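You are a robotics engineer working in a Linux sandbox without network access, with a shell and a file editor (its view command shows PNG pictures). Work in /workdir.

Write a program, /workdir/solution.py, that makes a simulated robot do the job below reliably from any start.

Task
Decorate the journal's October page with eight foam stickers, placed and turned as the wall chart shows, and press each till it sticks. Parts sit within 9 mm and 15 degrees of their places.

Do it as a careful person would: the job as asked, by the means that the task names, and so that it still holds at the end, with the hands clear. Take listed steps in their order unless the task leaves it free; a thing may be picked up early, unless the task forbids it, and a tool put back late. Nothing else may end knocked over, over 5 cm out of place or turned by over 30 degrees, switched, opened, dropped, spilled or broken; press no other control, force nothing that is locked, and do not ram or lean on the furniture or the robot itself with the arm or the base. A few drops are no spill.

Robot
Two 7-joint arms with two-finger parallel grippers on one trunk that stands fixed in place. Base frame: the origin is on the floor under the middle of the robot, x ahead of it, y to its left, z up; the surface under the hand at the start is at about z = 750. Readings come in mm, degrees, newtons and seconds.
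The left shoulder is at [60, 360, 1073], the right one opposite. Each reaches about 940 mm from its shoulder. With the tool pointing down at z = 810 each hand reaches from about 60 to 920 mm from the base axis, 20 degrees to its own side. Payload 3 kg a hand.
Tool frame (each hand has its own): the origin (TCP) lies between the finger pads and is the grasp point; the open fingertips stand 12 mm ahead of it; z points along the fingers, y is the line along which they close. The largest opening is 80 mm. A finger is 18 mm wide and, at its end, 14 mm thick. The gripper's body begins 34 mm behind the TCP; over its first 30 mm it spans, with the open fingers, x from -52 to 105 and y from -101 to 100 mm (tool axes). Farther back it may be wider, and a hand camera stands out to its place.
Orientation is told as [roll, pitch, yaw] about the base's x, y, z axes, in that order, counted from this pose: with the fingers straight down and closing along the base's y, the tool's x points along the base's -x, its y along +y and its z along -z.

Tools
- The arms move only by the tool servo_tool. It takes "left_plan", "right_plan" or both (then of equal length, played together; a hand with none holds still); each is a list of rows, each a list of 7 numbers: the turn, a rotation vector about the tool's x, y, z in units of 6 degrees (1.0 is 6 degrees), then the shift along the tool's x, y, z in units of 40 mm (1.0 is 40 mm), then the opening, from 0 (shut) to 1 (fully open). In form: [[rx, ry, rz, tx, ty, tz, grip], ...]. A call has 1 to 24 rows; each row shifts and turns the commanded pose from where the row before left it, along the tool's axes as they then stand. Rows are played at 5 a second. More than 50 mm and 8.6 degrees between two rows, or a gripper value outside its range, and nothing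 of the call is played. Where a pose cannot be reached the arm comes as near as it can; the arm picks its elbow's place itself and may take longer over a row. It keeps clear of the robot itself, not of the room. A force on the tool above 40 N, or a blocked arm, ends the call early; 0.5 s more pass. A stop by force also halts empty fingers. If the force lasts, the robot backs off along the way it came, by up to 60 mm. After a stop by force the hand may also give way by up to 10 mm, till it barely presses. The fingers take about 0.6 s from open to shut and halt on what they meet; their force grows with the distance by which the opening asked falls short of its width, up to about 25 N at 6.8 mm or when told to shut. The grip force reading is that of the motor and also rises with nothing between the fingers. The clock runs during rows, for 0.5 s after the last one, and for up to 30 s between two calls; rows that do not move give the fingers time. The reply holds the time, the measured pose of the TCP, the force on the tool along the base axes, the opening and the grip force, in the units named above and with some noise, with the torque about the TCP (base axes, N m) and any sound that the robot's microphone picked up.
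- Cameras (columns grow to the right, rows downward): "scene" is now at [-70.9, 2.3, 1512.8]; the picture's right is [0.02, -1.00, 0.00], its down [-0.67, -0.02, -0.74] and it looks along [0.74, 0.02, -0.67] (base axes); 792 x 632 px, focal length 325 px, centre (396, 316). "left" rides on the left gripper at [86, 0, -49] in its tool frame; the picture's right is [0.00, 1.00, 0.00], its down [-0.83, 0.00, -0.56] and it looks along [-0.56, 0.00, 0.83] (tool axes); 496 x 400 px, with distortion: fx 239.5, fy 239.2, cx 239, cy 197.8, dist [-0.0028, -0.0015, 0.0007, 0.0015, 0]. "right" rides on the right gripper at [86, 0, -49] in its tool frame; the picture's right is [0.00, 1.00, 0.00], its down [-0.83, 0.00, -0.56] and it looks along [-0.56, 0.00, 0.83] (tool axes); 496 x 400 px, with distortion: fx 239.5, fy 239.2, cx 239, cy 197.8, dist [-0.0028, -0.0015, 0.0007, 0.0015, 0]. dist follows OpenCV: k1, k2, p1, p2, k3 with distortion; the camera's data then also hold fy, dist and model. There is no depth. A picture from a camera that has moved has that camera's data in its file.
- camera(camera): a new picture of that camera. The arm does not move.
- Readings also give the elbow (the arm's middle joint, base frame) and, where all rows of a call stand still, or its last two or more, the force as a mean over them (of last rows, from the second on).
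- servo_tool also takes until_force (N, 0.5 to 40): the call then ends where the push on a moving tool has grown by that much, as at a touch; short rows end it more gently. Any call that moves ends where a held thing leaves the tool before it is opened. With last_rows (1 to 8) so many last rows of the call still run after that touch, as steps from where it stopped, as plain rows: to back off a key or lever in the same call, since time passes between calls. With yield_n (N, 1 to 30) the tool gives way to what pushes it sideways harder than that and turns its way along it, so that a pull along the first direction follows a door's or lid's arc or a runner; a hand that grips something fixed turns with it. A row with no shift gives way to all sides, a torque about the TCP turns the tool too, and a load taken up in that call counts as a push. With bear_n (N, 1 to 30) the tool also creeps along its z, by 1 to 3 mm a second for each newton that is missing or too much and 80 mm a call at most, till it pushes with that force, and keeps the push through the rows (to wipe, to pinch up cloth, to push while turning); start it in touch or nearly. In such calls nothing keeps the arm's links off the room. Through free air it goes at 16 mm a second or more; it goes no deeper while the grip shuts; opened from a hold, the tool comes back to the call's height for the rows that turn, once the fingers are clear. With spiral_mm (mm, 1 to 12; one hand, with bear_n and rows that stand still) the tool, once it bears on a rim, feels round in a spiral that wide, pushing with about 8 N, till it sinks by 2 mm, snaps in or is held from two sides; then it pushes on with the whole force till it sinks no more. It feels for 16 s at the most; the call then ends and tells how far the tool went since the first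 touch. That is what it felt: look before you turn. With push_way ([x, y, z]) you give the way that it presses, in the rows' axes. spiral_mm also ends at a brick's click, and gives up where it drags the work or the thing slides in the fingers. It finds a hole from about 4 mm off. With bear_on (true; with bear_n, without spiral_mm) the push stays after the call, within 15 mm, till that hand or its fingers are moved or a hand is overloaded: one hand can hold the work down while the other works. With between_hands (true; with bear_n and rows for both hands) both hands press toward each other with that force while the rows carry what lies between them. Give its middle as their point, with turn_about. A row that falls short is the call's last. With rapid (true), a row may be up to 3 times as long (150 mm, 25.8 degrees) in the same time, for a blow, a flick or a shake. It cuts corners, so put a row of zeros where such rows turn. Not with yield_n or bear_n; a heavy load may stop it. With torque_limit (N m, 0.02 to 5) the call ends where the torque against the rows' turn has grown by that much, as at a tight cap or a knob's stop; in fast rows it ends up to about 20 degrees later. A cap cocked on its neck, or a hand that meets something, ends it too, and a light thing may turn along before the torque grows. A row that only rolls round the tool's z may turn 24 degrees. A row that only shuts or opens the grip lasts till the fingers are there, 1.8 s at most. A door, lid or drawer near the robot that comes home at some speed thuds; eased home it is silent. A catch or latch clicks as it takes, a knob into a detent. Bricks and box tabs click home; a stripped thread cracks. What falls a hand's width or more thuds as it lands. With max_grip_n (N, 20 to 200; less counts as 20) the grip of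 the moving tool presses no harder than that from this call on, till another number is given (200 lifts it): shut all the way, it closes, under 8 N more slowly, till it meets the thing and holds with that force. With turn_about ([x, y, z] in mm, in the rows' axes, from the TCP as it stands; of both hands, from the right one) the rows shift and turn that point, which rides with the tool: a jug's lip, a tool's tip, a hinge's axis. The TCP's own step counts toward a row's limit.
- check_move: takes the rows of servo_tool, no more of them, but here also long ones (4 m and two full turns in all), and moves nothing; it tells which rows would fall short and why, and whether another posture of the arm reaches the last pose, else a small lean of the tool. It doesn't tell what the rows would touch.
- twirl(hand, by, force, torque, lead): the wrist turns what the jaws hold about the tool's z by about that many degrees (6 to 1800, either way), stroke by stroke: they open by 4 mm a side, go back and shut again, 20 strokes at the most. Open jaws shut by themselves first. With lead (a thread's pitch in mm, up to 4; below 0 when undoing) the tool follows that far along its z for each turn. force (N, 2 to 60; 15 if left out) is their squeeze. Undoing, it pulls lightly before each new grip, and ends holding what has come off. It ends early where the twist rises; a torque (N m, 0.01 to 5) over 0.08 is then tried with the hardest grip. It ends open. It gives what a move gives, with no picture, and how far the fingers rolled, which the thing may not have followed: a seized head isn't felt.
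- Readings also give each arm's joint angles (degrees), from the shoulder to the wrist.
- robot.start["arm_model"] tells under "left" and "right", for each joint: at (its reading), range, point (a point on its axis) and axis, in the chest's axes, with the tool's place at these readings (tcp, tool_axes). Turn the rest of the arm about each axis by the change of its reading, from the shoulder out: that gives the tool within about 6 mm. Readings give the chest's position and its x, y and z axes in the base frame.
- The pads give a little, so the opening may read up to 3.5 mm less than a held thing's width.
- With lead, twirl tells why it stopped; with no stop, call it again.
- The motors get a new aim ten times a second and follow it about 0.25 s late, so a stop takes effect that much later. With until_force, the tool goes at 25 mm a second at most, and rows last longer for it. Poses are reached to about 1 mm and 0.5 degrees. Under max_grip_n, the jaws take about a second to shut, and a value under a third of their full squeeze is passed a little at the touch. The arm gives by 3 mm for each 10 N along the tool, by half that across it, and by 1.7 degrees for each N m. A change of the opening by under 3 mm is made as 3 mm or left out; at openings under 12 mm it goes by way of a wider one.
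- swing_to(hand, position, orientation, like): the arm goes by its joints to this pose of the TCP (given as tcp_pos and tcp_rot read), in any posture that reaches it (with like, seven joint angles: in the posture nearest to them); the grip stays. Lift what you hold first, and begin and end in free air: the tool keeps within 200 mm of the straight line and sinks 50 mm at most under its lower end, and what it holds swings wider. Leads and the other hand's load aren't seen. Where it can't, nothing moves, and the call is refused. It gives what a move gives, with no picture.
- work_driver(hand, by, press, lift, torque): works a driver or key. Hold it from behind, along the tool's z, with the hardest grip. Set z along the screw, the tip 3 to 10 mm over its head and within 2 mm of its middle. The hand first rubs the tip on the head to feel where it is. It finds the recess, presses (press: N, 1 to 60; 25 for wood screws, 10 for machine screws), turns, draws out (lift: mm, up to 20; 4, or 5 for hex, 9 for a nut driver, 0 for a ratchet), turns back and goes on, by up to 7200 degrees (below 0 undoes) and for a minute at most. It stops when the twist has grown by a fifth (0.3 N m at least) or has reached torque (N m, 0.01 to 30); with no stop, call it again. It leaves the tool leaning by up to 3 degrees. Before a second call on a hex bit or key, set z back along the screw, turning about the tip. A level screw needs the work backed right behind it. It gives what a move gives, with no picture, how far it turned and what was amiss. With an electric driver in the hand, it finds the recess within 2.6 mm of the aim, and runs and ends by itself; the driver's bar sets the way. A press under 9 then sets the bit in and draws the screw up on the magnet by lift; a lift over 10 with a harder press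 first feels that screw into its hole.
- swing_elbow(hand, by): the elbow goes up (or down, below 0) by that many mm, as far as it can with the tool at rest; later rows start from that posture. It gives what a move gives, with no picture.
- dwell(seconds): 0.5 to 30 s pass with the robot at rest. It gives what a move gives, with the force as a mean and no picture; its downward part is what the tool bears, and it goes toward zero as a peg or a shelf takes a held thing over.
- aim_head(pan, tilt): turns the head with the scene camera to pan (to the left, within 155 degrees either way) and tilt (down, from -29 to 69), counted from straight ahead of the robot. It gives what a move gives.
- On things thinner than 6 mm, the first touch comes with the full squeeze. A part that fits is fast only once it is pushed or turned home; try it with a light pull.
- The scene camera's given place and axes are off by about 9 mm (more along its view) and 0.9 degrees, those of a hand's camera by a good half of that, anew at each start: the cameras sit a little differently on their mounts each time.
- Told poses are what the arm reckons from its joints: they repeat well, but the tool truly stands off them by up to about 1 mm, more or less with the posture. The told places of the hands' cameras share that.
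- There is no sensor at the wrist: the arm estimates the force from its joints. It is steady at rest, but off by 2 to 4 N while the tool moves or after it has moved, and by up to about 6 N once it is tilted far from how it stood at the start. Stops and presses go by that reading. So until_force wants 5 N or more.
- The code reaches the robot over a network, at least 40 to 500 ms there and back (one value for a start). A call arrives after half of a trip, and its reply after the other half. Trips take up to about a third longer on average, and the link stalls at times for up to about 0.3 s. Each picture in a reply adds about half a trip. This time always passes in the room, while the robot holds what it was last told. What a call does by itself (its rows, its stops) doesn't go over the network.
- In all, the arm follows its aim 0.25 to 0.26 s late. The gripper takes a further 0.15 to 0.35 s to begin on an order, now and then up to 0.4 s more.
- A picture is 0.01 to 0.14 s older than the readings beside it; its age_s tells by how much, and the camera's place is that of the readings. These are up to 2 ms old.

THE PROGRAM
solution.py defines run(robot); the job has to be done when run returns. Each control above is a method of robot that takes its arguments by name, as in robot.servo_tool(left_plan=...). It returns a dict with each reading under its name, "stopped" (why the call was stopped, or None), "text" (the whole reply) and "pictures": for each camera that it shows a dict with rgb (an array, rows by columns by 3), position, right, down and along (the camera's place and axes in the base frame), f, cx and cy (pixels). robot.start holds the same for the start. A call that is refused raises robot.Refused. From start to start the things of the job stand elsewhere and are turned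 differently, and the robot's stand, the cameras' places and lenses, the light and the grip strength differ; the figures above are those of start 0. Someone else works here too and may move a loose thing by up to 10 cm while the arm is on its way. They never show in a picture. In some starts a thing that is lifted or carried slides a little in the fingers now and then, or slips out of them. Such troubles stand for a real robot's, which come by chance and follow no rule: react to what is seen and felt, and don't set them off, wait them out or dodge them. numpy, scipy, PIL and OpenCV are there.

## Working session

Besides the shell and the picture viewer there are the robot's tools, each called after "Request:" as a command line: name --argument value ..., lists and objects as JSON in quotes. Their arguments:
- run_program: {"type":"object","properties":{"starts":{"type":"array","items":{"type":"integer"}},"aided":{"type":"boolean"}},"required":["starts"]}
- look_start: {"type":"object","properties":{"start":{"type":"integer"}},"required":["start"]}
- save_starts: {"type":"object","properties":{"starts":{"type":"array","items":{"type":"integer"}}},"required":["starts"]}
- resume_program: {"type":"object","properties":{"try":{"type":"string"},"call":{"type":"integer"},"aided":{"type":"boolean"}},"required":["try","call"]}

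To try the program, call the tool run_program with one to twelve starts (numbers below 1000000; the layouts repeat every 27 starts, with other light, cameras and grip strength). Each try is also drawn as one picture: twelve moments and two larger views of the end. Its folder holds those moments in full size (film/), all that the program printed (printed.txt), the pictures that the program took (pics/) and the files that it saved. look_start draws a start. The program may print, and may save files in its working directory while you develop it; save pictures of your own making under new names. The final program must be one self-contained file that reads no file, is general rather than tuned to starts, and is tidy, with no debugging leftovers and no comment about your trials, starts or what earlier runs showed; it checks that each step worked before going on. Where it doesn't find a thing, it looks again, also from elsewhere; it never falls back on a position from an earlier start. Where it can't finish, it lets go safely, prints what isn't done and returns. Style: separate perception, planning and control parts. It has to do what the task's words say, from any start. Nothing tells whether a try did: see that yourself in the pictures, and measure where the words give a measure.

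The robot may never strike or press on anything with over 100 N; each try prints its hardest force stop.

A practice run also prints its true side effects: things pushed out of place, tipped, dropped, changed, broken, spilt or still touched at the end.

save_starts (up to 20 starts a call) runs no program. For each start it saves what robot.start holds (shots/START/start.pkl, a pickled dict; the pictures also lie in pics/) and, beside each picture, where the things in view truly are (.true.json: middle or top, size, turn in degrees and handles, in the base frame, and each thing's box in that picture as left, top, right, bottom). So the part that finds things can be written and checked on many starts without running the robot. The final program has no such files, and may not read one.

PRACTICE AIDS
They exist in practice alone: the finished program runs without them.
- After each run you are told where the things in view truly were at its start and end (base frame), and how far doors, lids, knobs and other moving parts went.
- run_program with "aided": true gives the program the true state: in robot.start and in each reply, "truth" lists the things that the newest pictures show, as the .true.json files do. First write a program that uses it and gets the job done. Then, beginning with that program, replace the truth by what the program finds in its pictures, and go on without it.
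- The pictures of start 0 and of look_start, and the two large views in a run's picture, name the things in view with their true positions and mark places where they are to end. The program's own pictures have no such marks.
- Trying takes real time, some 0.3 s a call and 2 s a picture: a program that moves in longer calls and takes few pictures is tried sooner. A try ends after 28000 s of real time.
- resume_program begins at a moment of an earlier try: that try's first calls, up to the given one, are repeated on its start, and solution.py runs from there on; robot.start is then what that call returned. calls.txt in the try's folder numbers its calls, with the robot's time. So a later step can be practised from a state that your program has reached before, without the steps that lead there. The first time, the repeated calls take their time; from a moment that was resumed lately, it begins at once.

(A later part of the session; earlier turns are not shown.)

Request:
run_program --starts '[5006,5012,5013,5014,5015,5016,5017,5018,5019,5020,5021,5022]' --aided false

```text
start 5006: the program ran to its end; ended at 1089 s after 591 calls; force stops 0; side effects: none; picture: runs/053_start5006/film.png
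truly, at the start (base frame, mm): foam ice cream sticker middle [830.0, -138.0, 780.0], turned -101.0 degrees; foam donut sticker middle [714.0, -59.0, 780.0], turned -101.0 degrees; foam ice lolly sticker middle [773.0, -70.0, 780.0], turned -101.0 degrees; foam macaron sticker middle [840.0, -83.0, 780.0], turned -101.0 degrees; foam cupcake sticker middle [693.0, -169.0, 780.0], turned -101.0 degrees; foam cheesecake sticker middle [762.0, -125.0, 780.0], turned -101.0 degrees; foam chocolate cake sticker middle [752.0, -180.0, 780.0], turned -101.0 degrees; foam strawberry sticker middle [703.0, -114.0, 780.0], turned -101.0 degrees; grey fineliner cap middle [704.0, 97.0, 879.0], turned 170.0 degrees; pink highlighter cap middle [675.0, 85.0, 866.0], turned 77.0 degrees; magenta gel pen cap middle [658.0, 53.0, 885.0], turned 67.0 degrees; thermal printer design dial middle [629.0, -302.0, 807.0], turned to -0.0 degrees (shut -45.0, open 45.0); thermal printer power switch middle [625.0, -349.0, 805.0], slid to 0.0 (shut 0.0, open 10.0); print key middle [627.0, -330.0, 802.0], slid to -0.0 (shut 0.0, open 2.0); mint highlighter cap middle [728.0, 75.0, 866.0], turned 119.0 degrees; black fineliner cap middle [669.0, 29.0, 879.0], turned 64.0 degrees
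truly, at the end (base frame, mm): foam ice cream sticker middle [678.0, 220.0, 759.0], turned -81.0 degrees; foam donut sticker middle [689.0, 174.0, 759.0], turned -86.0 degrees; foam ice lolly sticker middle [681.0, 133.0, 759.0], turned -114.0 degrees; foam macaron sticker middle [612.0, 131.0, 759.0], turned -83.0 degrees; foam cupcake sticker middle [529.0, 224.0, 759.0], turned -69.0 degrees; foam cheesecake sticker middle [525.0, 182.0, 759.0], turned -89.0 degrees; foam chocolate cake sticker middle [530.0, 132.0, 759.0], turned -110.0 degrees; foam strawberry sticker middle [577.0, 232.0, 759.0], turned -89.0 degrees; washi tape roll middle [535.0, 568.0, 757.0], turned -20.0 degrees; cupcake sticker middle [558.0, 498.0, 762.0], turned -94.0 degrees; donut sticker middle [606.0, 491.0, 759.0], turned -94.0 degrees; cheesecake sticker middle [557.0, 468.0, 762.0], turned -94.0 degrees; star sticker sheet middle [600.0, 640.0, 750.0], turned -97.0 degrees; sticker pack middle [633.0, 459.0, 757.0], turned -94.0 degrees; sticker book cover middle [570.0, 445.0, 757.0], turned to -0.0 degrees (shut 0.0, open 175.0); ice cream sticker middle [617.0, 436.0, 758.0], turned -94.0 degrees
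truly, parts that move: thermal printer design dial turns from -45 (shut) to 45 (open) degrees: -0 at the start, -0 to -0 on the way, -0 at the end; thermal printer power switch slides from 0 (shut) to 10 (open) mm: 0 at the start, 0 to 0 on the way, 0 at the end; print key slides from 0 (shut) to 2 (open) mm: -0 at the start, -0 to -0 on the way, -0 at the end; sticker pack end flap turns from 0 (shut) to 178 (open) degrees: -0 at the start, -0 to -0 on the way, -0 at the end; sticker sheet fold turns from 0 (shut) to 70 (open) degrees: 0 at the start, 0 to 0 on the way, 0 at the end; sticker sheet fold turns from 0 (shut) to 70 (open) degrees: -0 at the start, -0 to -0 on the way, -0 at the end; thermal printer lid turns from 0 (shut) to 105 (open) degrees: -0 at the start, -0 to -0 on the way, -0 at the end; october page turns from 0 (shut) to 178 (open) degrees: -0 at the start, -0 to -0 on the way, -0 at the end
Done: the sticker for 28 mm from the page's left and 30 mm from its top, off by 0.9 mm and 1 degrees.
Done: the sticker for 77 mm from the page's left and 24 mm from its top, off by 1.7 mm and 3 degrees.
Done: the sticker for 120 mm from the page's left and 33 mm from its top, off by 0.9 mm and 5 degrees.
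Done: the sticker for 119 mm from the page's left and 99 mm from its top, off by 2.0 mm and 6 degrees.
Done: the sticker for 19 mm from the page's left and 136 mm from its top, off by 1.8 mm and 0 degrees.
Done: the sticker for 23 mm from the page's left and 183 mm from its top, off by 1.2 mm and 0 degrees.
Done: the sticker for 68 mm from the page's left and 185 mm from its top, off by 1.9 mm and 0 degrees.
Done: the sticker for 117 mm from the page's left and 180 mm from its top, off by 2.7 mm and 0 degrees.

start 5012: the program ran to its end; ended at 978 s after 500 calls; force stops 0; side effects: none; picture: runs/053_start5012/film.png
truly, at the start (base frame, mm): foam ice cream sticker middle [824.0, -183.0, 780.0], turned -91.0 degrees; foam donut sticker middle [696.0, -125.0, 780.0], turned -91.0 degrees; foam ice lolly sticker middle [756.0, -126.0, 780.0], turned -91.0 degrees; foam macaron sticker middle [824.0, -127.0, 780.0], turned -91.0 degrees; foam cupcake sticker middle [695.0, -237.0, 780.0], turned -91.0 degrees; foam cheesecake sticker middle [756.0, -182.0, 780.0], turned -91.0 degrees; foam chocolate cake sticker middle [755.0, -238.0, 780.0], turned -91.0 degrees; foam strawberry sticker middle [696.0, -181.0, 780.0], turned -91.0 degrees; thermal printer design dial middle [629.0, -352.0, 807.0], turned to -0.0 degrees (shut -45.0, open 45.0); print key middle [627.0, -380.0, 802.0], slid to -0.0 (shut 0.0, open 2.0); thermal printer power switch middle [625.0, -399.0, 805.0], slid to 0.0 (shut 0.0, open 10.0); magenta gel pen cap middle [658.0, 3.0, 885.0], turned 67.0 degrees; thermal printer lid middle [699.0, -380.0, 805.0], turned to -0.0 degrees (shut 0.0, open 105.0); thermal printer middle [642.0, -380.0, 778.0], turned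 -90.0 degrees; pink highlighter cap middle [675.0, 35.0, 866.0], turned 77.0 degrees; grey fineliner cap middle [704.0, 47.0, 879.0], turned 170.0 degrees
truly, at the end (base frame, mm): foam ice cream sticker middle [678.0, 170.0, 759.0], turned -77.0 degrees; foam donut sticker middle [689.0, 124.0, 759.0], turned -98.0 degrees; foam ice lolly sticker middle [680.0, 81.0, 759.0], turned -110.0 degrees; foam macaron sticker middle [613.0, 80.0, 759.0], turned -87.0 degrees; foam cupcake sticker middle [531.0, 174.0, 759.0], turned -70.0 degrees; foam cheesecake sticker middle [524.0, 131.0, 759.0], turned -86.0 degrees; foam chocolate cake sticker middle [532.0, 82.0, 759.0], turned -110.0 degrees; foam strawberry sticker middle [576.0, 181.0, 759.0], turned -90.0 degrees; star sticker sheet middle [600.0, 590.0, 750.0], turned -97.0 degrees; washi tape roll middle [535.0, 518.0, 757.0], turned -20.0 degrees; thermal printer power switch middle [625.0, -399.0, 805.0], slid to 0.0 (shut 0.0, open 10.0); cupcake sticker middle [558.0, 448.0, 762.0], turned -94.0 degrees; print key middle [627.0, -380.0, 802.0], slid to -0.0 (shut 0.0, open 2.0); donut sticker middle [606.0, 441.0, 759.0], turned -94.0 degrees; washi tape roll middle [715.0, 585.0, 757.0], turned -90.0 degrees; chocolate cake sticker middle [646.0, 440.0, 757.0], turned -94.0 degrees
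truly, parts that move: thermal printer design dial turns from -45 (shut) to 45 (open) degrees: -0 at the start, -0 to -0 on the way, -0 at the end; print key slides from 0 (shut) to 2 (open) mm: -0 at the start, -0 to -0 on the way, -0 at the end; thermal printer power switch slides from 0 (shut) to 10 (open) mm: 0 at the start, 0 to 0 on the way, 0 at the end; thermal printer lid turns from 0 (shut) to 105 (open) degrees: -0 at the start, -0 to -0 on the way, -0 at the end; tracker page fold turns from 0 (shut) to 60 (open) degrees: -0.6 at the start, -0.7 to -0.6 on the way, -0.7 at the end; tracker page fold turns from 0 (shut) to 60 (open) degrees: 0 at the start, 0 to 0.1 on the way, 0.1 at the end; tracker page fold turns from 0 (shut) to 60 (open) degrees: 0 at the start, 0 to 0.2 on the way, 0.2 at the end; october page turns from 0 (shut) to 178 (open) degrees: -0 at the start, -0 to -0 on the way, -0 at the end
Done: the sticker for 28 mm from the page's left and 30 mm from its top, off by 1.6 mm and 3 degrees.
Done: the sticker for 77 mm from the page's left and 24 mm from its top, off by 1.8 mm and 8 degrees.
Done: the sticker for 120 mm from the page's left and 33 mm from its top, off by 0.6 mm and 1 degrees.
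Done: the sticker for 119 mm from the page's left and 99 mm from its top, off by 0.7 mm and 2 degrees.
Done: the sticker for 19 mm from the page's left and 136 mm from its top, off by 1.8 mm and 0 degrees.
Done: the sticker for 23 mm from the page's left and 183 mm from its top, off by 1.0 mm and 0 degrees.
Done: the sticker for 68 mm from the page's left and 185 mm from its top, off by 2.9 mm and 3 degrees.
Done: the sticker for 117 mm from the page's left and 180 mm from its top, off by 0.8 mm and 0 degrees.

start 5013: the program ran to its end; ended at 1080 s after 500 calls; force stops 0; side effects: none; picture: runs/053_start5013/film.png
truly, at the start (base frame, mm): foam ice cream sticker middle [865.0, -82.0, 780.0], turned -86.0 degrees; foam donut sticker middle [732.0, -36.0, 780.0], turned -86.0 degrees; foam ice lolly sticker middle [792.0, -32.0, 780.0], turned -86.0 degrees; foam macaron sticker middle [860.0, -26.0, 780.0], turned -86.0 degrees; foam cupcake sticker middle [741.0, -148.0, 780.0], turned -86.0 degrees; foam cheesecake sticker middle [797.0, -87.0, 780.0], turned -86.0 degrees; foam chocolate cake sticker middle [801.0, -143.0, 780.0], turned -86.0 degrees; foam strawberry sticker middle [737.0, -92.0, 780.0], turned -86.0 degrees; magenta gel pen cap middle [658.0, 103.0, 885.0], turned 67.0 degrees; pink highlighter cap middle [675.0, 135.0, 866.0], turned 77.0 degrees; grey fineliner cap middle [704.0, 147.0, 879.0], turned 170.0 degrees; thermal printer design dial middle [629.0, -252.0, 807.0], turned to -0.0 degrees (shut -45.0, open 45.0); black fineliner cap middle [669.0, 79.0, 879.0], turned 64.0 degrees; print key middle [627.0, -280.0, 802.0], slid to -0.0 (shut 0.0, open 2.0); thermal printer power switch middle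 [625.0, -299.0, 805.0], slid to 0.0 (shut 0.0, open 10.0); blue fineliner cap middle [693.0, 68.0, 879.0], turned 82.0 degrees
truly, at the end (base frame, mm): foam ice cream sticker middle [679.0, 270.0, 759.0], turned -79.0 degrees; foam donut sticker middle [687.0, 223.0, 759.0], turned -95.0 degrees; foam ice lolly sticker middle [680.0, 183.0, 759.0], turned -108.0 degrees; foam macaron sticker middle [613.0, 182.0, 759.0], turned -91.0 degrees; foam cupcake sticker middle [528.0, 275.0, 759.0], turned -69.0 degrees; foam cheesecake sticker middle [524.0, 232.0, 759.0], turned -88.0 degrees; foam chocolate cake sticker middle [531.0, 183.0, 759.0], turned -109.0 degrees; foam strawberry sticker middle [576.0, 278.0, 759.0], turned -92.0 degrees; donut sticker middle [606.0, 541.0, 759.0], turned -94.0 degrees; washi tape roll middle [535.0, 618.0, 757.0], turned -20.0 degrees; sticker pack middle [633.0, 509.0, 757.0], turned -94.0 degrees; sticker book cover middle [570.0, 495.0, 757.0], turned to -0.0 degrees (shut 0.0, open 175.0); macaron sticker middle [563.0, 479.0, 761.0], turned -91.0 degrees; ice cream sticker middle [617.0, 486.0, 758.0], turned -94.0 degrees; sticker book middle [570.0, 495.0, 753.0], turned -93.0 degrees; star sticker sheet middle [600.0, 690.0, 750.0], turned -97.0 degrees
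truly, parts that move: thermal printer design dial turns from -45 (shut) to 45 (open) degrees: -0 at the start, -0 to -0 on the way, -0 at the end; print key slides from 0 (shut) to 2 (open) mm: -0 at the start, -0 to -0 on the way, -0 at the end; thermal printer power switch slides from 0 (shut) to 10 (open) mm: 0 at the start, 0 to 0 on the way, 0 at the end; sticker sheet fold turns from 0 (shut) to 70 (open) degrees: 0 at the start, 0 to 0 on the way, 0 at the end; sticker pack end flap turns from 0 (shut) to 178 (open) degrees: -0 at the start, -0 to -0 on the way, -0 at the end; sticker sheet fold turns from 0 (shut) to 70 (open) degrees: -0 at the start, -0 to -0 on the way, -0 at the end; sticker sheet fold turns from 0 (shut) to 70 (open) degrees: 0 at the start, 0 to 0 on the way, 0 at the end; october page turns from 0 (shut) to 178 (open) degrees: -0 at the start, -0 to -0 on the way, -0 at the end
Done: the sticker for 28 mm from the page's left and 30 mm from its top, off by 1.4 mm and 0 degrees.
Done: the sticker for 77 mm from the page's left and 24 mm from its top, off by 0.6 mm and 5 degrees.
Done: the sticker for 120 mm from the page's left and 33 mm from its top, off by 0.8 mm and 1 degrees.
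Done: the sticker for 119 mm from the page's left and 99 mm from its top, off by 0.5 mm and 1 degrees.
Done: the sticker for 19 mm from the page's left and 135 mm from its top, off by 2.4 mm and 2 degrees.
Done: the sticker for 23 mm from the page's left and 183 mm from its top, off by 1.6 mm and 1 degrees.
Done: the sticker for 68 mm from the page's left and 185 mm from its top, off by 1.1 mm and 1 degrees.
Done: the sticker for 117 mm from the page's left and 180 mm from its top, off by 1.7 mm and 2 degrees.

start 5014: the program ran to its end; ended at 930 s after 479 calls; force stops 0; side effects: none; picture: runs/053_start5014/film.png
truly, at the start (base frame, mm): foam ice cream sticker middle [835.0, -146.0, 780.0], turned -105.0 degrees; foam donut sticker middle [725.0, -59.0, 780.0], turned -105.0 degrees; foam ice lolly sticker middle [783.0, -74.0, 780.0], turned -105.0 degrees; foam macaron sticker middle [849.0, -92.0, 780.0], turned -105.0 degrees; foam cupcake sticker middle [696.0, -167.0, 780.0], turned -105.0 degrees; foam cheesecake sticker middle [769.0, -128.0, 780.0], turned -105.0 degrees; foam chocolate cake sticker middle [754.0, -182.0, 780.0], turned -105.0 degrees; foam strawberry sticker middle [711.0, -113.0, 780.0], turned -105.0 degrees; grey fineliner cap middle [704.0, 97.0, 879.0], turned 170.0 degrees; pink highlighter cap middle [675.0, 85.0, 866.0], turned 77.0 degrees; magenta gel pen cap middle [658.0, 53.0, 885.0], turned 67.0 degrees; mint highlighter cap middle [728.0, 75.0, 866.0], turned 119.0 degrees; black fineliner cap middle [669.0, 29.0, 879.0], turned 64.0 degrees; grey fineliner middle [703.0, 88.0, 824.0], turned 170.0 degrees; blue fineliner cap middle [693.0, 18.0, 879.0], turned 82.0 degrees; pink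 highlighter middle [680.0, 78.0, 818.0], turned 77.0 degrees
truly, at the end (base frame, mm): foam ice cream sticker middle [679.0, 219.0, 759.0], turned -80.0 degrees; foam donut sticker middle [688.0, 174.0, 759.0], turned -86.0 degrees; foam ice lolly sticker middle [682.0, 132.0, 759.0], turned -112.0 degrees; foam macaron sticker middle [614.0, 129.0, 759.0], turned -93.0 degrees; foam cupcake sticker middle [530.0, 225.0, 759.0], turned -70.0 degrees; foam cheesecake sticker middle [526.0, 180.0, 759.0], turned -86.0 degrees; foam chocolate cake sticker middle [532.0, 133.0, 759.0], turned -113.0 degrees; foam strawberry sticker middle [577.0, 233.0, 759.0], turned -90.0 degrees; washi tape roll middle [535.0, 568.0, 757.0], turned -20.0 degrees; cupcake sticker middle [558.0, 498.0, 762.0], turned -94.0 degrees; donut sticker middle [606.0, 491.0, 759.0], turned -94.0 degrees; cheesecake sticker middle [557.0, 468.0, 762.0], turned -94.0 degrees; star sticker sheet middle [600.0, 640.0, 750.0], turned -97.0 degrees; chocolate cake sticker middle [646.0, 490.0, 757.0], turned -94.0 degrees; clear sticker sheet middle [618.0, 460.0, 758.0], turned -94.0 degrees; sticker pack middle [633.0, 459.0, 757.0], turned -94.0 degrees
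truly, parts that move: thermal printer power switch slides from 0 (shut) to 10 (open) mm: 0 at the start, 0 to 0 on the way, 0 at the end; print key slides from 0 (shut) to 2 (open) mm: -0 at the start, -0 to -0 on the way, -0 at the end; thermal printer design dial turns from -45 (shut) to 45 (open) degrees: -0 at the start, -0 to -0 on the way, -0 at the end; thermal printer lid turns from 0 (shut) to 105 (open) degrees: -0 at the start, -0 to -0 on the way, -0 at the end; sticker sheet fold turns from 0 (shut) to 70 (open) degrees: 0 at the start, 0 to 0 on the way, 0 at the end; sticker pack end flap turns from 0 (shut) to 178 (open) degrees: -0 at the start, -0 to -0 on the way, -0 at the end; sticker sheet fold turns from 0 (shut) to 70 (open) degrees: -0 at the start, -0 to -0 on the way, -0 at the end; october page turns from 0 (shut) to 178 (open) degrees: -0 at the start, -0 to -0 on the way, -0 at the end
Done: the sticker for 28 mm from the page's left and 30 mm from its top, off by 0.5 mm and 0 degrees.
Done: the sticker for 77 mm from the page's left and 24 mm from its top, off by 0.9 mm and 3 degrees.
Done: the sticker for 120 mm from the page's left and 33 mm from its top, off by 1.5 mm and 2 degrees.
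Done: the sticker for 119 mm from the page's left and 99 mm from its top, off by 1.3 mm and 4 degrees.
Done: the sticker for 19 mm from the page's left and 136 mm from its top, off by 2.6 mm and 0 degrees.
Done: the sticker for 23 mm from the page's left and 183 mm from its top, off by 0.7 mm and 0 degrees.
Done: the sticker for 68 mm from the page's left and 185 mm from its top, off by 1.2 mm and 3 degrees.
Done: the sticker for 117 mm from the page's left and 180 mm from its top, off by 0.9 mm and 3 degrees.

start 5015: the program ran to its end; ended at 943 s after 494 calls; force stops 0; side effects: none; picture: runs/053_start5015/film.png
truly, at the start (base frame, mm): foam ice cream sticker middle [851.0, -64.0, 780.0], turned -76.0 degrees; foam donut sticker middle [713.0, -40.0, 780.0], turned -76.0 degrees; foam ice lolly sticker middle [771.0, -26.0, 780.0], turned -76.0 degrees; foam macaron sticker middle [837.0, -10.0, 780.0], turned -76.0 degrees; foam cupcake sticker middle [739.0, -149.0, 780.0], turned -76.0 degrees; foam cheesecake sticker middle [784.0, -80.0, 780.0], turned -76.0 degrees; foam chocolate cake sticker middle [798.0, -134.0, 780.0], turned -76.0 degrees; foam strawberry sticker middle [726.0, -94.0, 780.0], turned -76.0 degrees; thermal printer power switch middle [625.0, -299.0, 805.0], slid to 0.0 (shut 0.0, open 10.0); thermal printer design dial middle [629.0, -252.0, 807.0], turned to -0.0 degrees (shut -45.0, open 45.0); print key middle [627.0, -280.0, 802.0], slid to -0.0 (shut 0.0, open 2.0); magenta gel pen cap middle [658.0, 103.0, 885.0], turned 67.0 degrees; thermal printer lid middle [699.0, -280.0, 805.0], turned to -0.0 degrees (shut 0.0, open 105.0); thermal printer middle [642.0, -280.0, 778.0], turned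 -90.0 degrees; pink highlighter cap middle [675.0, 135.0, 866.0], turned 77.0 degrees; black fineliner cap middle [669.0, 79.0, 879.0], turned 64.0 degrees
truly, at the end (base frame, mm): foam ice cream sticker middle [680.0, 270.0, 759.0], turned -80.0 degrees; foam donut sticker middle [689.0, 224.0, 759.0], turned -87.0 degrees; foam ice lolly sticker middle [681.0, 183.0, 759.0], turned -114.0 degrees; foam macaron sticker middle [614.0, 180.0, 759.0], turned -90.0 degrees; foam cupcake sticker middle [530.0, 274.0, 759.0], turned -70.0 degrees; foam cheesecake sticker middle [526.0, 230.0, 759.0], turned -89.0 degrees; foam chocolate cake sticker middle [531.0, 182.0, 759.0], turned -111.0 degrees; foam strawberry sticker middle [576.0, 282.0, 759.0], turned -91.0 degrees; cupcake sticker middle [558.0, 548.0, 762.0], turned -94.0 degrees; donut sticker middle [606.0, 541.0, 759.0], turned -94.0 degrees; cheesecake sticker middle [557.0, 518.0, 762.0], turned -94.0 degrees; washi tape roll middle [535.0, 618.0, 757.0], turned -20.0 degrees; chocolate cake sticker middle [646.0, 540.0, 757.0], turned -94.0 degrees; sticker pack middle [633.0, 509.0, 757.0], turned -94.0 degrees; sticker book cover middle [570.0, 495.0, 757.0], turned to -0.0 degrees (shut 0.0, open 175.0); macaron sticker middle [563.0, 479.0, 761.0], turned -91.0 degrees
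truly, parts that move: thermal printer power switch slides from 0 (shut) to 10 (open) mm: 0 at the start, 0 to 0 on the way, 0 at the end; thermal printer design dial turns from -45 (shut) to 45 (open) degrees: -0 at the start, -0 to -0 on the way, -0 at the end; print key slides from 0 (shut) to 2 (open) mm: -0 at the start, -0 to -0 on the way, -0 at the end; thermal printer lid turns from 0 (shut) to 105 (open) degrees: -0 at the start, -0 to -0 on the way, -0 at the end; sticker sheet fold turns from 0 (shut) to 70 (open) degrees: 0 at the start, 0 to 0 on the way, 0 at the end; sticker pack end flap turns from 0 (shut) to 178 (open) degrees: -0 at the start, -0 to -0 on the way, -0 at the end; sticker sheet fold turns from 0 (shut) to 70 (open) degrees: -0 at the start, -0 to -0 on the way, -0 at the end; sticker sheet fold turns from 0 (shut) to 70 (open) degrees: 0 at the start, 0 to 0 on the way, 0 at the end
Done: the sticker for 28 mm from the page's left and 30 mm from its top, off by 1.1 mm and 0 degrees.
Done: the sticker for 77 mm from the page's left and 24 mm from its top, off by 1.1 mm and 3 degrees.
Done: the sticker for 120 mm from the page's left and 33 mm from its top, off by 0.9 mm and 5 degrees.
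Done: the sticker for 119 mm from the page's left and 99 mm from its top, off by 1.3 mm and 0 degrees.
Done: the sticker for 19 mm from the page's left and 135 mm from its top, off by 2.1 mm and 2 degrees.
Done: the sticker for 23 mm from the page's left and 183 mm from its top, off by 1.0 mm and 0 degrees.
Done: the sticker for 68 mm from the page's left and 185 mm from its top, off by 0.9 mm and 0 degrees.
Done: the sticker for 117 mm from the page's left and 180 mm from its top, off by 2.7 mm and 0 degrees.

start 5016: the program ran to its end; ended at 952 s after 460 calls; force stops 0; side effects: none; picture: runs/053_start5016/film.png
truly, at the start (base frame, mm): foam ice cream sticker middle [823.0, -8.0, 780.0], turned -87.0 degrees; foam donut sticker middle [691.0, 41.0, 780.0], turned -87.0 degrees; foam ice lolly sticker middle [751.0, 45.0, 780.0], turned -87.0 degrees; foam macaron sticker middle [819.0, 48.0, 780.0], turned -87.0 degrees; foam cupcake sticker middle [697.0, -71.0, 780.0], turned -87.0 degrees; foam cheesecake sticker middle [754.0, -11.0, 780.0], turned -87.0 degrees; foam chocolate cake sticker middle [757.0, -67.0, 780.0], turned -87.0 degrees; foam strawberry sticker middle [694.0, -15.0, 780.0], turned -87.0 degrees; magenta gel pen cap middle [658.0, 153.0, 885.0], turned 67.0 degrees; pink highlighter cap middle [675.0, 185.0, 866.0], turned 77.0 degrees; grey fineliner cap middle [704.0, 197.0, 879.0], turned 170.0 degrees; black fineliner cap middle [669.0, 129.0, 879.0], turned 64.0 degrees; thermal printer design dial middle [629.0, -202.0, 807.0], turned to -0.0 degrees (shut -45.0, open 45.0); print key middle [627.0, -230.0, 802.0], slid to -0.0 (shut 0.0, open 2.0); thermal printer power switch middle [625.0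, -249.0, 805.0], slid to 0.0 (shut 0.0, open 10.0); blue fineliner cap middle [693.0, 118.0, 879.0], turned 82.0 degrees
truly, at the end (base frame, mm): foam ice cream sticker middle [681.0, 319.0, 759.0], turned -79.0 degrees; foam donut sticker middle [691.0, 272.0, 759.0], turned -88.0 degrees; foam ice lolly sticker middle [684.0, 231.0, 759.0], turned -113.0 degrees; foam macaron sticker middle [615.0, 229.0, 759.0], turned -91.0 degrees; foam cupcake sticker middle [531.0, 323.0, 759.0], turned -69.0 degrees; foam cheesecake sticker middle [527.0, 278.0, 759.0], turned -89.0 degrees; foam chocolate cake sticker middle [533.0, 233.0, 759.0], turned -110.0 degrees; foam strawberry sticker middle [577.0, 329.0, 759.0], turned -90.0 degrees; sticker sheet fold middle [572.0, 563.0, 761.0], turned to 0.0 degrees (shut 0.0, open 70.0); cupcake sticker middle [558.0, 598.0, 762.0], turned -94.0 degrees; donut sticker middle [606.0, 591.0, 759.0], turned -94.0 degrees; macaron sticker middle [563.0, 529.0, 761.0], turned -91.0 degrees; clear sticker sheet middle [618.0, 560.0, 758.0], turned -94.0 degrees; sticker book cover middle [570.0, 545.0, 757.0], turned to -0.0 degrees (shut 0.0, open 175.0); ice cream sticker middle [617.0, 536.0, 758.0], turned -94.0 degrees; sticker pack middle [633.0, 559.0, 757.0], turned -94.0 degrees
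truly, parts that move: thermal printer design dial turns from -45 (shut) to 45 (open) degrees: -0 at the start, -0 to -0 on the way, -0 at the end; print key slides from 0 (shut) to 2 (open) mm: -0 at the start, -0 to -0 on the way, -0 at the end; thermal printer power switch slides from 0 (shut) to 10 (open) mm: 0 at the start, 0 to 0 on the way, 0 at the end; thermal printer lid turns from 0 (shut) to 105 (open) degrees: -0 at the start, -0 to -0 on the way, -0 at the end; sticker sheet fold turns from 0 (shut) to 70 (open) degrees: 0 at the start, 0 to 0 on the way, 0 at the end; sticker pack end flap turns from 0 (shut) to 178 (open) degrees: -0 at the start, -0 to -0 on the way, -0 at the end; sticker sheet fold turns from 0 (shut) to 70 (open) degrees: 0 at the start, 0 to 0 on the way, 0 at the end; sticker sheet fold turns from 0 (shut) to 70 (open) degrees: -0 at the start, -0 to -0 on the way, -0 at the end
Done: the sticker for 28 mm from the page's left and 30 mm from its top, off by 0.3 mm and 0 degrees.
Done: the sticker for 76 mm from the page's left and 24 mm from its top, off by 2.3 mm and 1 degrees.
Done: the sticker for 120 mm from the page's left and 33 mm from its top, off by 2.0 mm and 3 degrees.
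Done: the sticker for 119 mm from the page's left and 99 mm from its top, off by 2.1 mm and 1 degrees.
Done: the sticker for 19 mm from the page's left and 136 mm from its top, off by 0.9 mm and 1 degrees.
Done: the sticker for 23 mm from the page's left and 183 mm from its top, off by 1.2 mm and 1 degrees.
Done: the sticker for 68 mm from the page's left and 185 mm from its top, off by 1.3 mm and 0 degrees.
Done: the sticker for 117 mm from the page's left and 180 mm from its top, off by 1.1 mm and 0 degrees.

start 5017: the program ran to its end; ended at 1074 s after 528 calls; force stops 0; side effects: none; picture: runs/053_start5017/film.png
truly, at the start (base frame, mm): foam ice cream sticker middle [833.0, -121.0, 780.0], turned -89.0 degrees; foam donut sticker middle [703.0, -68.0, 780.0], turned -89.0 degrees; foam ice lolly sticker middle [763.0, -67.0, 780.0], turned -89.0 degrees; foam macaron sticker middle [831.0, -65.0, 780.0], turned -89.0 degrees; foam cupcake sticker middle [706.0, -180.0, 780.0], turned -89.0 degrees; foam cheesecake sticker middle [764.0, -123.0, 780.0], turned -89.0 degrees; foam chocolate cake sticker middle [766.0, -179.0, 780.0], turned -89.0 degrees; foam strawberry sticker middle [704.0, -124.0, 780.0], turned -89.0 degrees; magenta gel pen cap middle [658.0, 53.0, 885.0], turned 67.0 degrees; pink highlighter cap middle [675.0, 85.0, 866.0], turned 77.0 degrees; black fineliner cap middle [669.0, 29.0, 879.0], turned 64.0 degrees; thermal printer power switch middle [625.0, -349.0, 805.0], slid to 0.0 (shut 0.0, open 10.0); grey fineliner cap middle [704.0, 97.0, 879.0], turned 170.0 degrees; print key middle [627.0, -330.0, 802.0], slid to -0.0 (shut 0.0, open 2.0); thermal printer design dial middle [629.0, -302.0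, 807.0], turned to -0.0 degrees (shut -45.0, open 45.0); blue fineliner cap middle [693.0, 18.0, 879.0], turned 82.0 degrees
truly, at the end (base frame, mm): foam ice cream sticker middle [679.0, 216.0, 759.0], turned -80.0 degrees; foam donut sticker middle [690.0, 172.0, 759.0], turned -88.0 degrees; foam ice lolly sticker middle [680.0, 130.0, 759.0], turned -113.0 degrees; foam macaron sticker middle [614.0, 130.0, 759.0], turned -87.0 degrees; foam cupcake sticker middle [529.0, 225.0, 759.0], turned -69.0 degrees; foam cheesecake sticker middle [526.0, 181.0, 759.0], turned -89.0 degrees; foam chocolate cake sticker middle [533.0, 134.0, 759.0], turned -111.0 degrees; foam strawberry sticker middle [577.0, 232.0, 759.0], turned -89.0 degrees; washi tape roll middle [535.0, 568.0, 757.0], turned -20.0 degrees; cupcake sticker middle [558.0, 498.0, 762.0], turned -94.0 degrees; donut sticker middle [606.0, 491.0, 759.0], turned -94.0 degrees; cheesecake sticker middle [557.0, 468.0, 762.0], turned -94.0 degrees; star sticker sheet middle [600.0, 640.0, 750.0], turned -97.0 degrees; chocolate cake sticker middle [646.0, 490.0, 757.0], turned -94.0 degrees; clear sticker sheet middle [618.0, 460.0, 758.0], turned -94.0 degrees; sticker pack middle [633.0, 459.0, 757.0], turned -94.0 degrees
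truly, parts that move: thermal printer power switch slides from 0 (shut) to 10 (open) mm: 0 at the start, 0 to 0 on the way, 0 at the end; print key slides from 0 (shut) to 2 (open) mm: -0 at the start, -0 to -0 on the way, -0 at the end; thermal printer design dial turns from -45 (shut) to 45 (open) degrees: -0 at the start, -0 to -0 on the way, -0 at the end; thermal printer lid turns from 0 (shut) to 105 (open) degrees: -0 at the start, -0 to -0 on the way, -0 at the end; sticker pack end flap turns from 0 (shut) to 178 (open) degrees: -0 at the start, -0 to -0 on the way, -0 at the end; sticker sheet fold turns from 0 (shut) to 70 (open) degrees: 0 at the start, 0 to 0 on the way, -0 at the end; sticker sheet fold turns from 0 (shut) to 70 (open) degrees: -0 at the start, -0 to -0 on the way, -0 at the end; october page turns from 0 (shut) to 178 (open) degrees: -0 at the start, -0 to -0 on the way, -0 at the end
Done: the sticker for 28 mm from the page's left and 30 mm from its top, off by 3.1 mm and 0 degrees.
Done: the sticker for 76 mm from the page's left and 24 mm from its top, off by 1.3 mm and 2 degrees.
Done: the sticker for 120 mm from the page's left and 33 mm from its top, off by 2.0 mm and 3 degrees.
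Done: the sticker for 119 mm from the page's left and 99 mm from its top, off by 0.4 mm and 3 degrees.
Done: the sticker for 19 mm from the page's left and 136 mm from its top, off by 2.1 mm and 0 degrees.
Done: the sticker for 23 mm from the page's left and 183 mm from its top, off by 0.2 mm and 0 degrees.
Done: the sticker for 68 mm from the page's left and 185 mm from its top, off by 1.3 mm and 0 degrees.
Done: the sticker for 117 mm from the page's left and 180 mm from its top, off by 0.6 mm and 1 degrees.

start 5018: the program ran to its end; ended at 929 s after 504 calls; force stops 0; side effects: none; picture: runs/053_start5018/film.png
truly, at the start (base frame, mm): foam ice cream sticker middle [819.0, -108.0, 780.0], turned -90.0 degrees; foam donut sticker middle [690.0, -52.0, 780.0], turned -90.0 degrees; foam ice lolly sticker middle [750.0, -52.0, 780.0], turned -90.0 degrees; foam macaron sticker middle [818.0, -52.0, 780.0], turned -90.0 degrees; foam cupcake sticker middle [691.0, -164.0, 780.0], turned -90.0 degrees; foam cheesecake sticker middle [751.0, -108.0, 780.0], turned -90.0 degrees; foam chocolate cake sticker middle [751.0, -164.0, 780.0], turned -90.0 degrees; foam strawberry sticker middle [691.0, -108.0, 780.0], turned -90.0 degrees; magenta gel pen cap middle [658.0, 103.0, 885.0], turned 67.0 degrees; pink highlighter cap middle [675.0, 135.0, 866.0], turned 77.0 degrees; grey fineliner cap middle [704.0, 147.0, 879.0], turned 170.0 degrees; black fineliner cap middle [669.0, 79.0, 879.0], turned 64.0 degrees; blue fineliner cap middle [693.0, 68.0, 879.0], turned 82.0 degrees; mint highlighter cap middle [728.0, 125.0, 866.0], turned 119.0 degrees; thermal printer design dial middle [629.0, -252.0, 807.0], turned to -0.0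 degrees (shut -45.0, open 45.0); lilac highlighter cap middle [724.0, 85.0, 866.0], turned 78.0 degrees
truly, at the end (base frame, mm): foam ice cream sticker middle [679.0, 269.0, 759.0], turned -80.0 degrees; foam donut sticker middle [688.0, 223.0, 759.0], turned -91.0 degrees; foam ice lolly sticker middle [681.0, 181.0, 759.0], turned -112.0 degrees; foam macaron sticker middle [614.0, 180.0, 759.0], turned -90.0 degrees; foam cupcake sticker middle [530.0, 276.0, 759.0], turned -69.0 degrees; foam cheesecake sticker middle [525.0, 231.0, 759.0], turned -88.0 degrees; foam chocolate cake sticker middle [530.0, 183.0, 759.0], turned -112.0 degrees; foam strawberry sticker middle [576.0, 278.0, 759.0], turned -89.0 degrees; cupcake sticker middle [558.0, 548.0, 762.0], turned -94.0 degrees; donut sticker middle [606.0, 541.0, 759.0], turned -94.0 degrees; cheesecake sticker middle [557.0, 518.0, 762.0], turned -94.0 degrees; clear sticker sheet middle [618.0, 510.0, 758.0], turned -94.0 degrees; washi tape roll middle [535.0, 618.0, 757.0], turned -20.0 degrees; chocolate cake sticker middle [646.0, 540.0, 757.0], turned -94.0 degrees; sticker pack middle [633.0, 509.0, 757.0], turned -94.0 degrees; sticker book cover middle [570.0, 495.0, 757.0], turned to -0.0 degrees (shut 0.0, open 175.0)
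truly, parts that move: thermal printer design dial turns from -45 (shut) to 45 (open) degrees: -0 at the start, -0 to -0 on the way, -0 at the end; print key slides from 0 (shut) to 2 (open) mm: -0 at the start, -0 to -0 on the way, -0 at the end; thermal printer power switch slides from 0 (shut) to 10 (open) mm: 0 at the start, 0 to 0 on the way, 0 at the end; sticker sheet fold turns from 0 (shut) to 70 (open) degrees: 0 at the start, 0 to 0 on the way, 0 at the end; sticker pack end flap turns from 0 (shut) to 178 (open) degrees: -0 at the start, -0 to -0 on the way, -0 at the end; sticker sheet fold turns from 0 (shut) to 70 (open) degrees: 0 at the start, 0 to 0 on the way, 0 at the end; sticker sheet fold turns from 0 (shut) to 70 (open) degrees: -0 at the start, -0 to -0 on the way, -0 at the end; thermal printer lid turns from 0 (shut) to 105 (open) degrees: -0 at the start, -0 to -0 on the way, -0 at the end
Done: the sticker for 28 mm from the page's left and 30 mm from its top, off by 0.5 mm and 0 degrees.
Done: the sticker for 77 mm from the page's left and 24 mm from its top, off by 0.3 mm and 2 degrees.
Done: the sticker for 120 mm from the page's left and 33 mm from its top, off by 1.6 mm and 2 degrees.
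Done: the sticker for 119 mm from the page's left and 99 mm from its top, off by 1.3 mm and 0 degrees.
Done: the sticker for 19 mm from the page's left and 136 mm from its top, off by 2.8 mm and 0 degrees.
Done: the sticker for 23 mm from the page's left and 183 mm from its top, off by 0.5 mm and 1 degrees.
Done: the sticker for 68 mm from the page's left and 185 mm from its top, off by 1.0 mm and 2 degrees.
Done: the sticker for 117 mm from the page's left and 180 mm from its top, off by 1.9 mm and 2 degrees.

start 5019: the program ran to its end; ended at 1014 s after 505 calls; force stops 0; side effects: none; picture: runs/053_start5019/film.png
truly, at the start (base frame, mm): foam ice cream sticker middle [880.0, -180.0, 780.0], turned -88.0 degrees; foam donut sticker middle [749.0, -129.0, 780.0], turned -88.0 degrees; foam ice lolly sticker middle [809.0, -127.0, 780.0], turned -88.0 degrees; foam macaron sticker middle [877.0, -124.0, 780.0], turned -88.0 degrees; foam cupcake sticker middle [754.0, -241.0, 780.0], turned -88.0 degrees; foam cheesecake sticker middle [811.0, -183.0, 780.0], turned -88.0 degrees; foam chocolate cake sticker middle [814.0, -239.0, 780.0], turned -88.0 degrees; foam strawberry sticker middle [752.0, -185.0, 780.0], turned -88.0 degrees; thermal printer design dial middle [679.0, -352.0, 807.0], turned to -0.0 degrees (shut -45.0, open 45.0); thermal printer power switch middle [675.0, -399.0, 805.0], slid to 0.0 (shut 0.0, open 10.0); print key middle [677.0, -380.0, 802.0], slid to -0.0 (shut 0.0, open 2.0); thermal printer lid middle [749.0, -380.0, 805.0], turned to -0.0 degrees (shut 0.0, open 105.0); thermal printer middle [692.0, -380.0, 778.0], turned -90.0 degrees; magenta gel pen cap middle [708.0, 3.0, 885.0], turned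 67.0 degrees; pencil middle [610.0, -200.0, 754.0], turned -12.0 degrees; black fineliner cap middle [719.0, -21.0, 879.0], turned 64.0 degrees
truly, at the end (base frame, mm): foam ice cream sticker middle [730.0, 169.0, 759.0], turned -80.0 degrees; foam donut sticker middle [740.0, 124.0, 759.0], turned -84.0 degrees; foam ice lolly sticker middle [732.0, 82.0, 759.0], turned -113.0 degrees; foam macaron sticker middle [665.0, 81.0, 759.0], turned -90.0 degrees; foam cupcake sticker middle [580.0, 174.0, 759.0], turned -70.0 degrees; foam cheesecake sticker middle [576.0, 129.0, 759.0], turned -89.0 degrees; foam chocolate cake sticker middle [583.0, 83.0, 759.0], turned -110.0 degrees; foam strawberry sticker middle [627.0, 180.0, 759.0], turned -90.0 degrees; washi tape roll middle [585.0, 518.0, 757.0], turned -20.0 degrees; star sticker sheet middle [650.0, 590.0, 750.0], turned -97.0 degrees; cupcake sticker middle [608.0, 448.0, 762.0], turned -94.0 degrees; thermal printer power switch middle [675.0, -399.0, 805.0], slid to 0.0 (shut 0.0, open 10.0); donut sticker middle [656.0, 441.0, 759.0], turned -94.0 degrees; cheesecake sticker middle [607.0, 418.0, 762.0], turned -94.0 degrees; print key middle [677.0, -380.0, 802.0], slid to -0.0 (shut 0.0, open 2.0); goals card middle [570.0, 715.0, 750.0], turned -85.0 degrees
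truly, parts that move: thermal printer design dial turns from -45 (shut) to 45 (open) degrees: -0 at the start, -0 to -0 on the way, -0 at the end; thermal printer power switch slides from 0 (shut) to 10 (open) mm: 0 at the start, 0 to 0 on the way, 0 at the end; print key slides from 0 (shut) to 2 (open) mm: -0 at the start, -0 to -0 on the way, -0 at the end; thermal printer lid turns from 0 (shut) to 105 (open) degrees: -0 at the start, -0 to -0 on the way, -0 at the end; sticker pack end flap turns from 0 (shut) to 178 (open) degrees: -0 at the start, -0 to -0 on the way, -0 at the end; tracker page fold turns from 0 (shut) to 60 (open) degrees: -0.6 at the start, -0.6 to 0.2 on the way, 0.2 at the end; tracker page fold turns from 0 (shut) to 60 (open) degrees: -0.6 at the start, -0.7 to -0.6 on the way, -0.7 at the end; tracker page fold turns from 0 (shut) to 60 (open) degrees: 0 at the start, 0 to 0 on the way, 0 at the end
Done: the sticker for 28 mm from the page's left and 30 mm from its top, off by 0.8 mm and 0 degrees.
Done: the sticker for 77 mm from the page's left and 24 mm from its top, off by 1.3 mm and 6 degrees.
Done: the sticker for 120 mm from the page's left and 33 mm from its top, off by 1.3 mm and 3 degrees.
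Done: the sticker for 119 mm from the page's left and 100 mm from its top, off by 0.5 mm and 0 degrees.
Done: the sticker for 19 mm from the page's left and 136 mm from its top, off by 0.6 mm and 1 degrees.
Done: the sticker for 23 mm from the page's left and 183 mm from its top, off by 0.8 mm and 1 degrees.
Done: the sticker for 68 mm from the page's left and 186 mm from its top, off by 0.9 mm and 0 degrees.
Done: the sticker for 117 mm from the page's left and 180 mm from its top, off by 0.5 mm and 0 degrees.

start 5020: the program ran to its end; ended at 1011 s after 509 calls; force stops 0; side effects: none; picture: runs/053_start5020/film.png
truly, at the start (base frame, mm): foam ice cream sticker middle [835.0, -71.0, 780.0], turned -82.0 degrees; foam donut sticker middle [700.0, -33.0, 780.0], turned -82.0 degrees; foam ice lolly sticker middle [759.0, -25.0, 780.0], turned -82.0 degrees; foam macaron sticker middle [826.0, -15.0, 780.0], turned -82.0 degrees; foam cupcake sticker middle [715.0, -144.0, 780.0], turned -82.0 degrees; foam cheesecake sticker middle [767.0, -80.0, 780.0], turned -82.0 degrees; foam chocolate cake sticker middle [775.0, -135.0, 780.0], turned -82.0 degrees; foam strawberry sticker middle [707.0, -88.0, 780.0], turned -82.0 degrees; thermal printer power switch middle [625.0, -299.0, 805.0], slid to 0.0 (shut 0.0, open 10.0); thermal printer design dial middle [629.0, -252.0, 807.0], turned to -0.0 degrees (shut -45.0, open 45.0); print key middle [627.0, -280.0, 802.0], slid to -0.0 (shut 0.0, open 2.0); grey fineliner cap middle [704.0, 147.0, 879.0], turned 170.0 degrees; pink highlighter cap middle [675.0, 135.0, 866.0], turned 77.0 degrees; magenta gel pen cap middle [658.0, 103.0, 885.0], turned 67.0 degrees; thermal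 printer lid middle [699.0, -280.0, 805.0], turned to -0.0 degrees (shut 0.0, open 105.0); thermal printer middle [642.0, -280.0, 778.0], turned -90.0 degrees
truly, at the end (base frame, mm): foam ice cream sticker middle [679.0, 270.0, 759.0], turned -80.0 degrees; foam donut sticker middle [689.0, 226.0, 759.0], turned -92.0 degrees; foam ice lolly sticker middle [682.0, 182.0, 759.0], turned -114.0 degrees; foam macaron sticker middle [615.0, 178.0, 759.0], turned -89.0 degrees; foam cupcake sticker middle [529.0, 277.0, 759.0], turned -69.0 degrees; foam cheesecake sticker middle [526.0, 230.0, 759.0], turned -88.0 degrees; foam chocolate cake sticker middle [531.0, 182.0, 759.0], turned -111.0 degrees; foam strawberry sticker middle [577.0, 280.0, 759.0], turned -92.0 degrees; donut sticker middle [606.0, 541.0, 759.0], turned -94.0 degrees; cheesecake sticker middle [557.0, 518.0, 762.0], turned -94.0 degrees; washi tape roll middle [535.0, 618.0, 757.0], turned -20.0 degrees; sticker pack middle [633.0, 509.0, 757.0], turned -94.0 degrees; sticker book cover middle [570.0, 495.0, 757.0], turned to -0.0 degrees (shut 0.0, open 175.0); macaron sticker middle [563.0, 479.0, 761.0], turned -91.0 degrees; ice cream sticker middle [617.0, 486.0, 758.0], turned -94.0 degrees; sticker book middle [570.0, 495.0, 753.0], turned -93.0 degrees
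truly, parts that move: thermal printer power switch slides from 0 (shut) to 10 (open) mm: 0 at the start, 0 to 0 on the way, 0 at the end; thermal printer design dial turns from -45 (shut) to 45 (open) degrees: -0 at the start, -0 to -0 on the way, -0 at the end; print key slides from 0 (shut) to 2 (open) mm: -0 at the start, -0 to -0 on the way, -0 at the end; thermal printer lid turns from 0 (shut) to 105 (open) degrees: -0 at the start, -0 to -0 on the way, -0 at the end; sticker sheet fold turns from 0 (shut) to 70 (open) degrees: 0 at the start, 0 to 0 on the way, 0 at the end; sticker pack end flap turns from 0 (shut) to 178 (open) degrees: -0 at the start, -0 to -0 on the way, -0 at the end; sticker sheet fold turns from 0 (shut) to 70 (open) degrees: -0 at the start, -0 to -0 on the way, 0 at the end; sticker sheet fold turns from 0 (shut) to 70 (open) degrees: 0 at the start, 0 to 0 on the way, 0 at the end
Done: the sticker for 28 mm from the page's left and 30 mm from its top, off by 0.4 mm and 0 degrees.
Done: the sticker for 77 mm from the page's left and 24 mm from its top, off by 2.3 mm and 1 degrees.
Done: the sticker for 120 mm from the page's left and 33 mm from its top, off by 1.9 mm and 4 degrees.
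Done: the sticker for 119 mm from the page's left and 99 mm from its top, off by 3.1 mm and 0 degrees.
Done: the sticker for 19 mm from the page's left and 135 mm from its top, off by 0.6 mm and 2 degrees.
Done: the sticker for 23 mm from the page's left and 183 mm from its top, off by 1.8 mm and 0 degrees.
Done: the sticker for 68 mm from the page's left and 185 mm from its top, off by 0.4 mm and 1 degrees.
Done: the sticker for 117 mm from the page's left and 180 mm from its top, off by 2.2 mm and 1 degrees.

start 5021: the program ran to its end; ended at 931 s after 488 calls; force stops 0; side effects: none; picture: runs/053_start5021/film.png
truly, at the start (base frame, mm): foam ice cream sticker middle [837.0, -81.0, 780.0], turned -92.0 degrees; foam donut sticker middle [711.0, -20.0, 780.0], turned -92.0 degrees; foam ice lolly sticker middle [771.0, -22.0, 780.0], turned -92.0 degrees; foam macaron sticker middle [839.0, -25.0, 780.0], turned -92.0 degrees; foam cupcake sticker middle [706.0, -132.0, 780.0], turned -92.0 degrees; foam cheesecake sticker middle [768.0, -78.0, 780.0], turned -92.0 degrees; foam chocolate cake sticker middle [766.0, -134.0, 780.0], turned -92.0 degrees; foam strawberry sticker middle [708.0, -76.0, 780.0], turned -92.0 degrees; grey fineliner cap middle [704.0, 147.0, 879.0], turned 170.0 degrees; magenta gel pen cap middle [658.0, 103.0, 885.0], turned 67.0 degrees; pink highlighter cap middle [675.0, 135.0, 866.0], turned 77.0 degrees; black fineliner cap middle [669.0, 79.0, 879.0], turned 64.0 degrees; mint highlighter cap middle [728.0, 125.0, 866.0], turned 119.0 degrees; blue fineliner cap middle [693.0, 68.0, 879.0], turned 82.0 degrees; lilac highlighter cap middle [724.0, 85.0, 866.0], turned 78.0 degrees; grey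 fineliner middle [703.0, 138.0, 824.0], turned 170.0 degrees
truly, at the end (base frame, mm): foam ice cream sticker middle [680.0, 269.0, 759.0], turned -79.0 degrees; foam donut sticker middle [690.0, 224.0, 759.0], turned -87.0 degrees; foam ice lolly sticker middle [681.0, 183.0, 759.0], turned -109.0 degrees; foam macaron sticker middle [613.0, 180.0, 759.0], turned -89.0 degrees; foam cupcake sticker middle [529.0, 274.0, 759.0], turned -68.0 degrees; foam cheesecake sticker middle [524.0, 232.0, 759.0], turned -88.0 degrees; foam chocolate cake sticker middle [532.0, 182.0, 759.0], turned -111.0 degrees; foam strawberry sticker middle [576.0, 281.0, 759.0], turned -90.0 degrees; cupcake sticker middle [558.0, 548.0, 762.0], turned -94.0 degrees; donut sticker middle [606.0, 541.0, 759.0], turned -94.0 degrees; cheesecake sticker middle [557.0, 518.0, 762.0], turned -94.0 degrees; washi tape roll middle [535.0, 618.0, 757.0], turned -20.0 degrees; chocolate cake sticker middle [646.0, 540.0, 757.0], turned -94.0 degrees; sticker pack middle [633.0, 509.0, 757.0], turned -94.0 degrees; sticker book cover middle [570.0, 495.0, 757.0], turned to -0.0 degrees (shut 0.0, open 175.0); macaron sticker middle [563.0, 479.0, 761.0], turned -91.0 degrees
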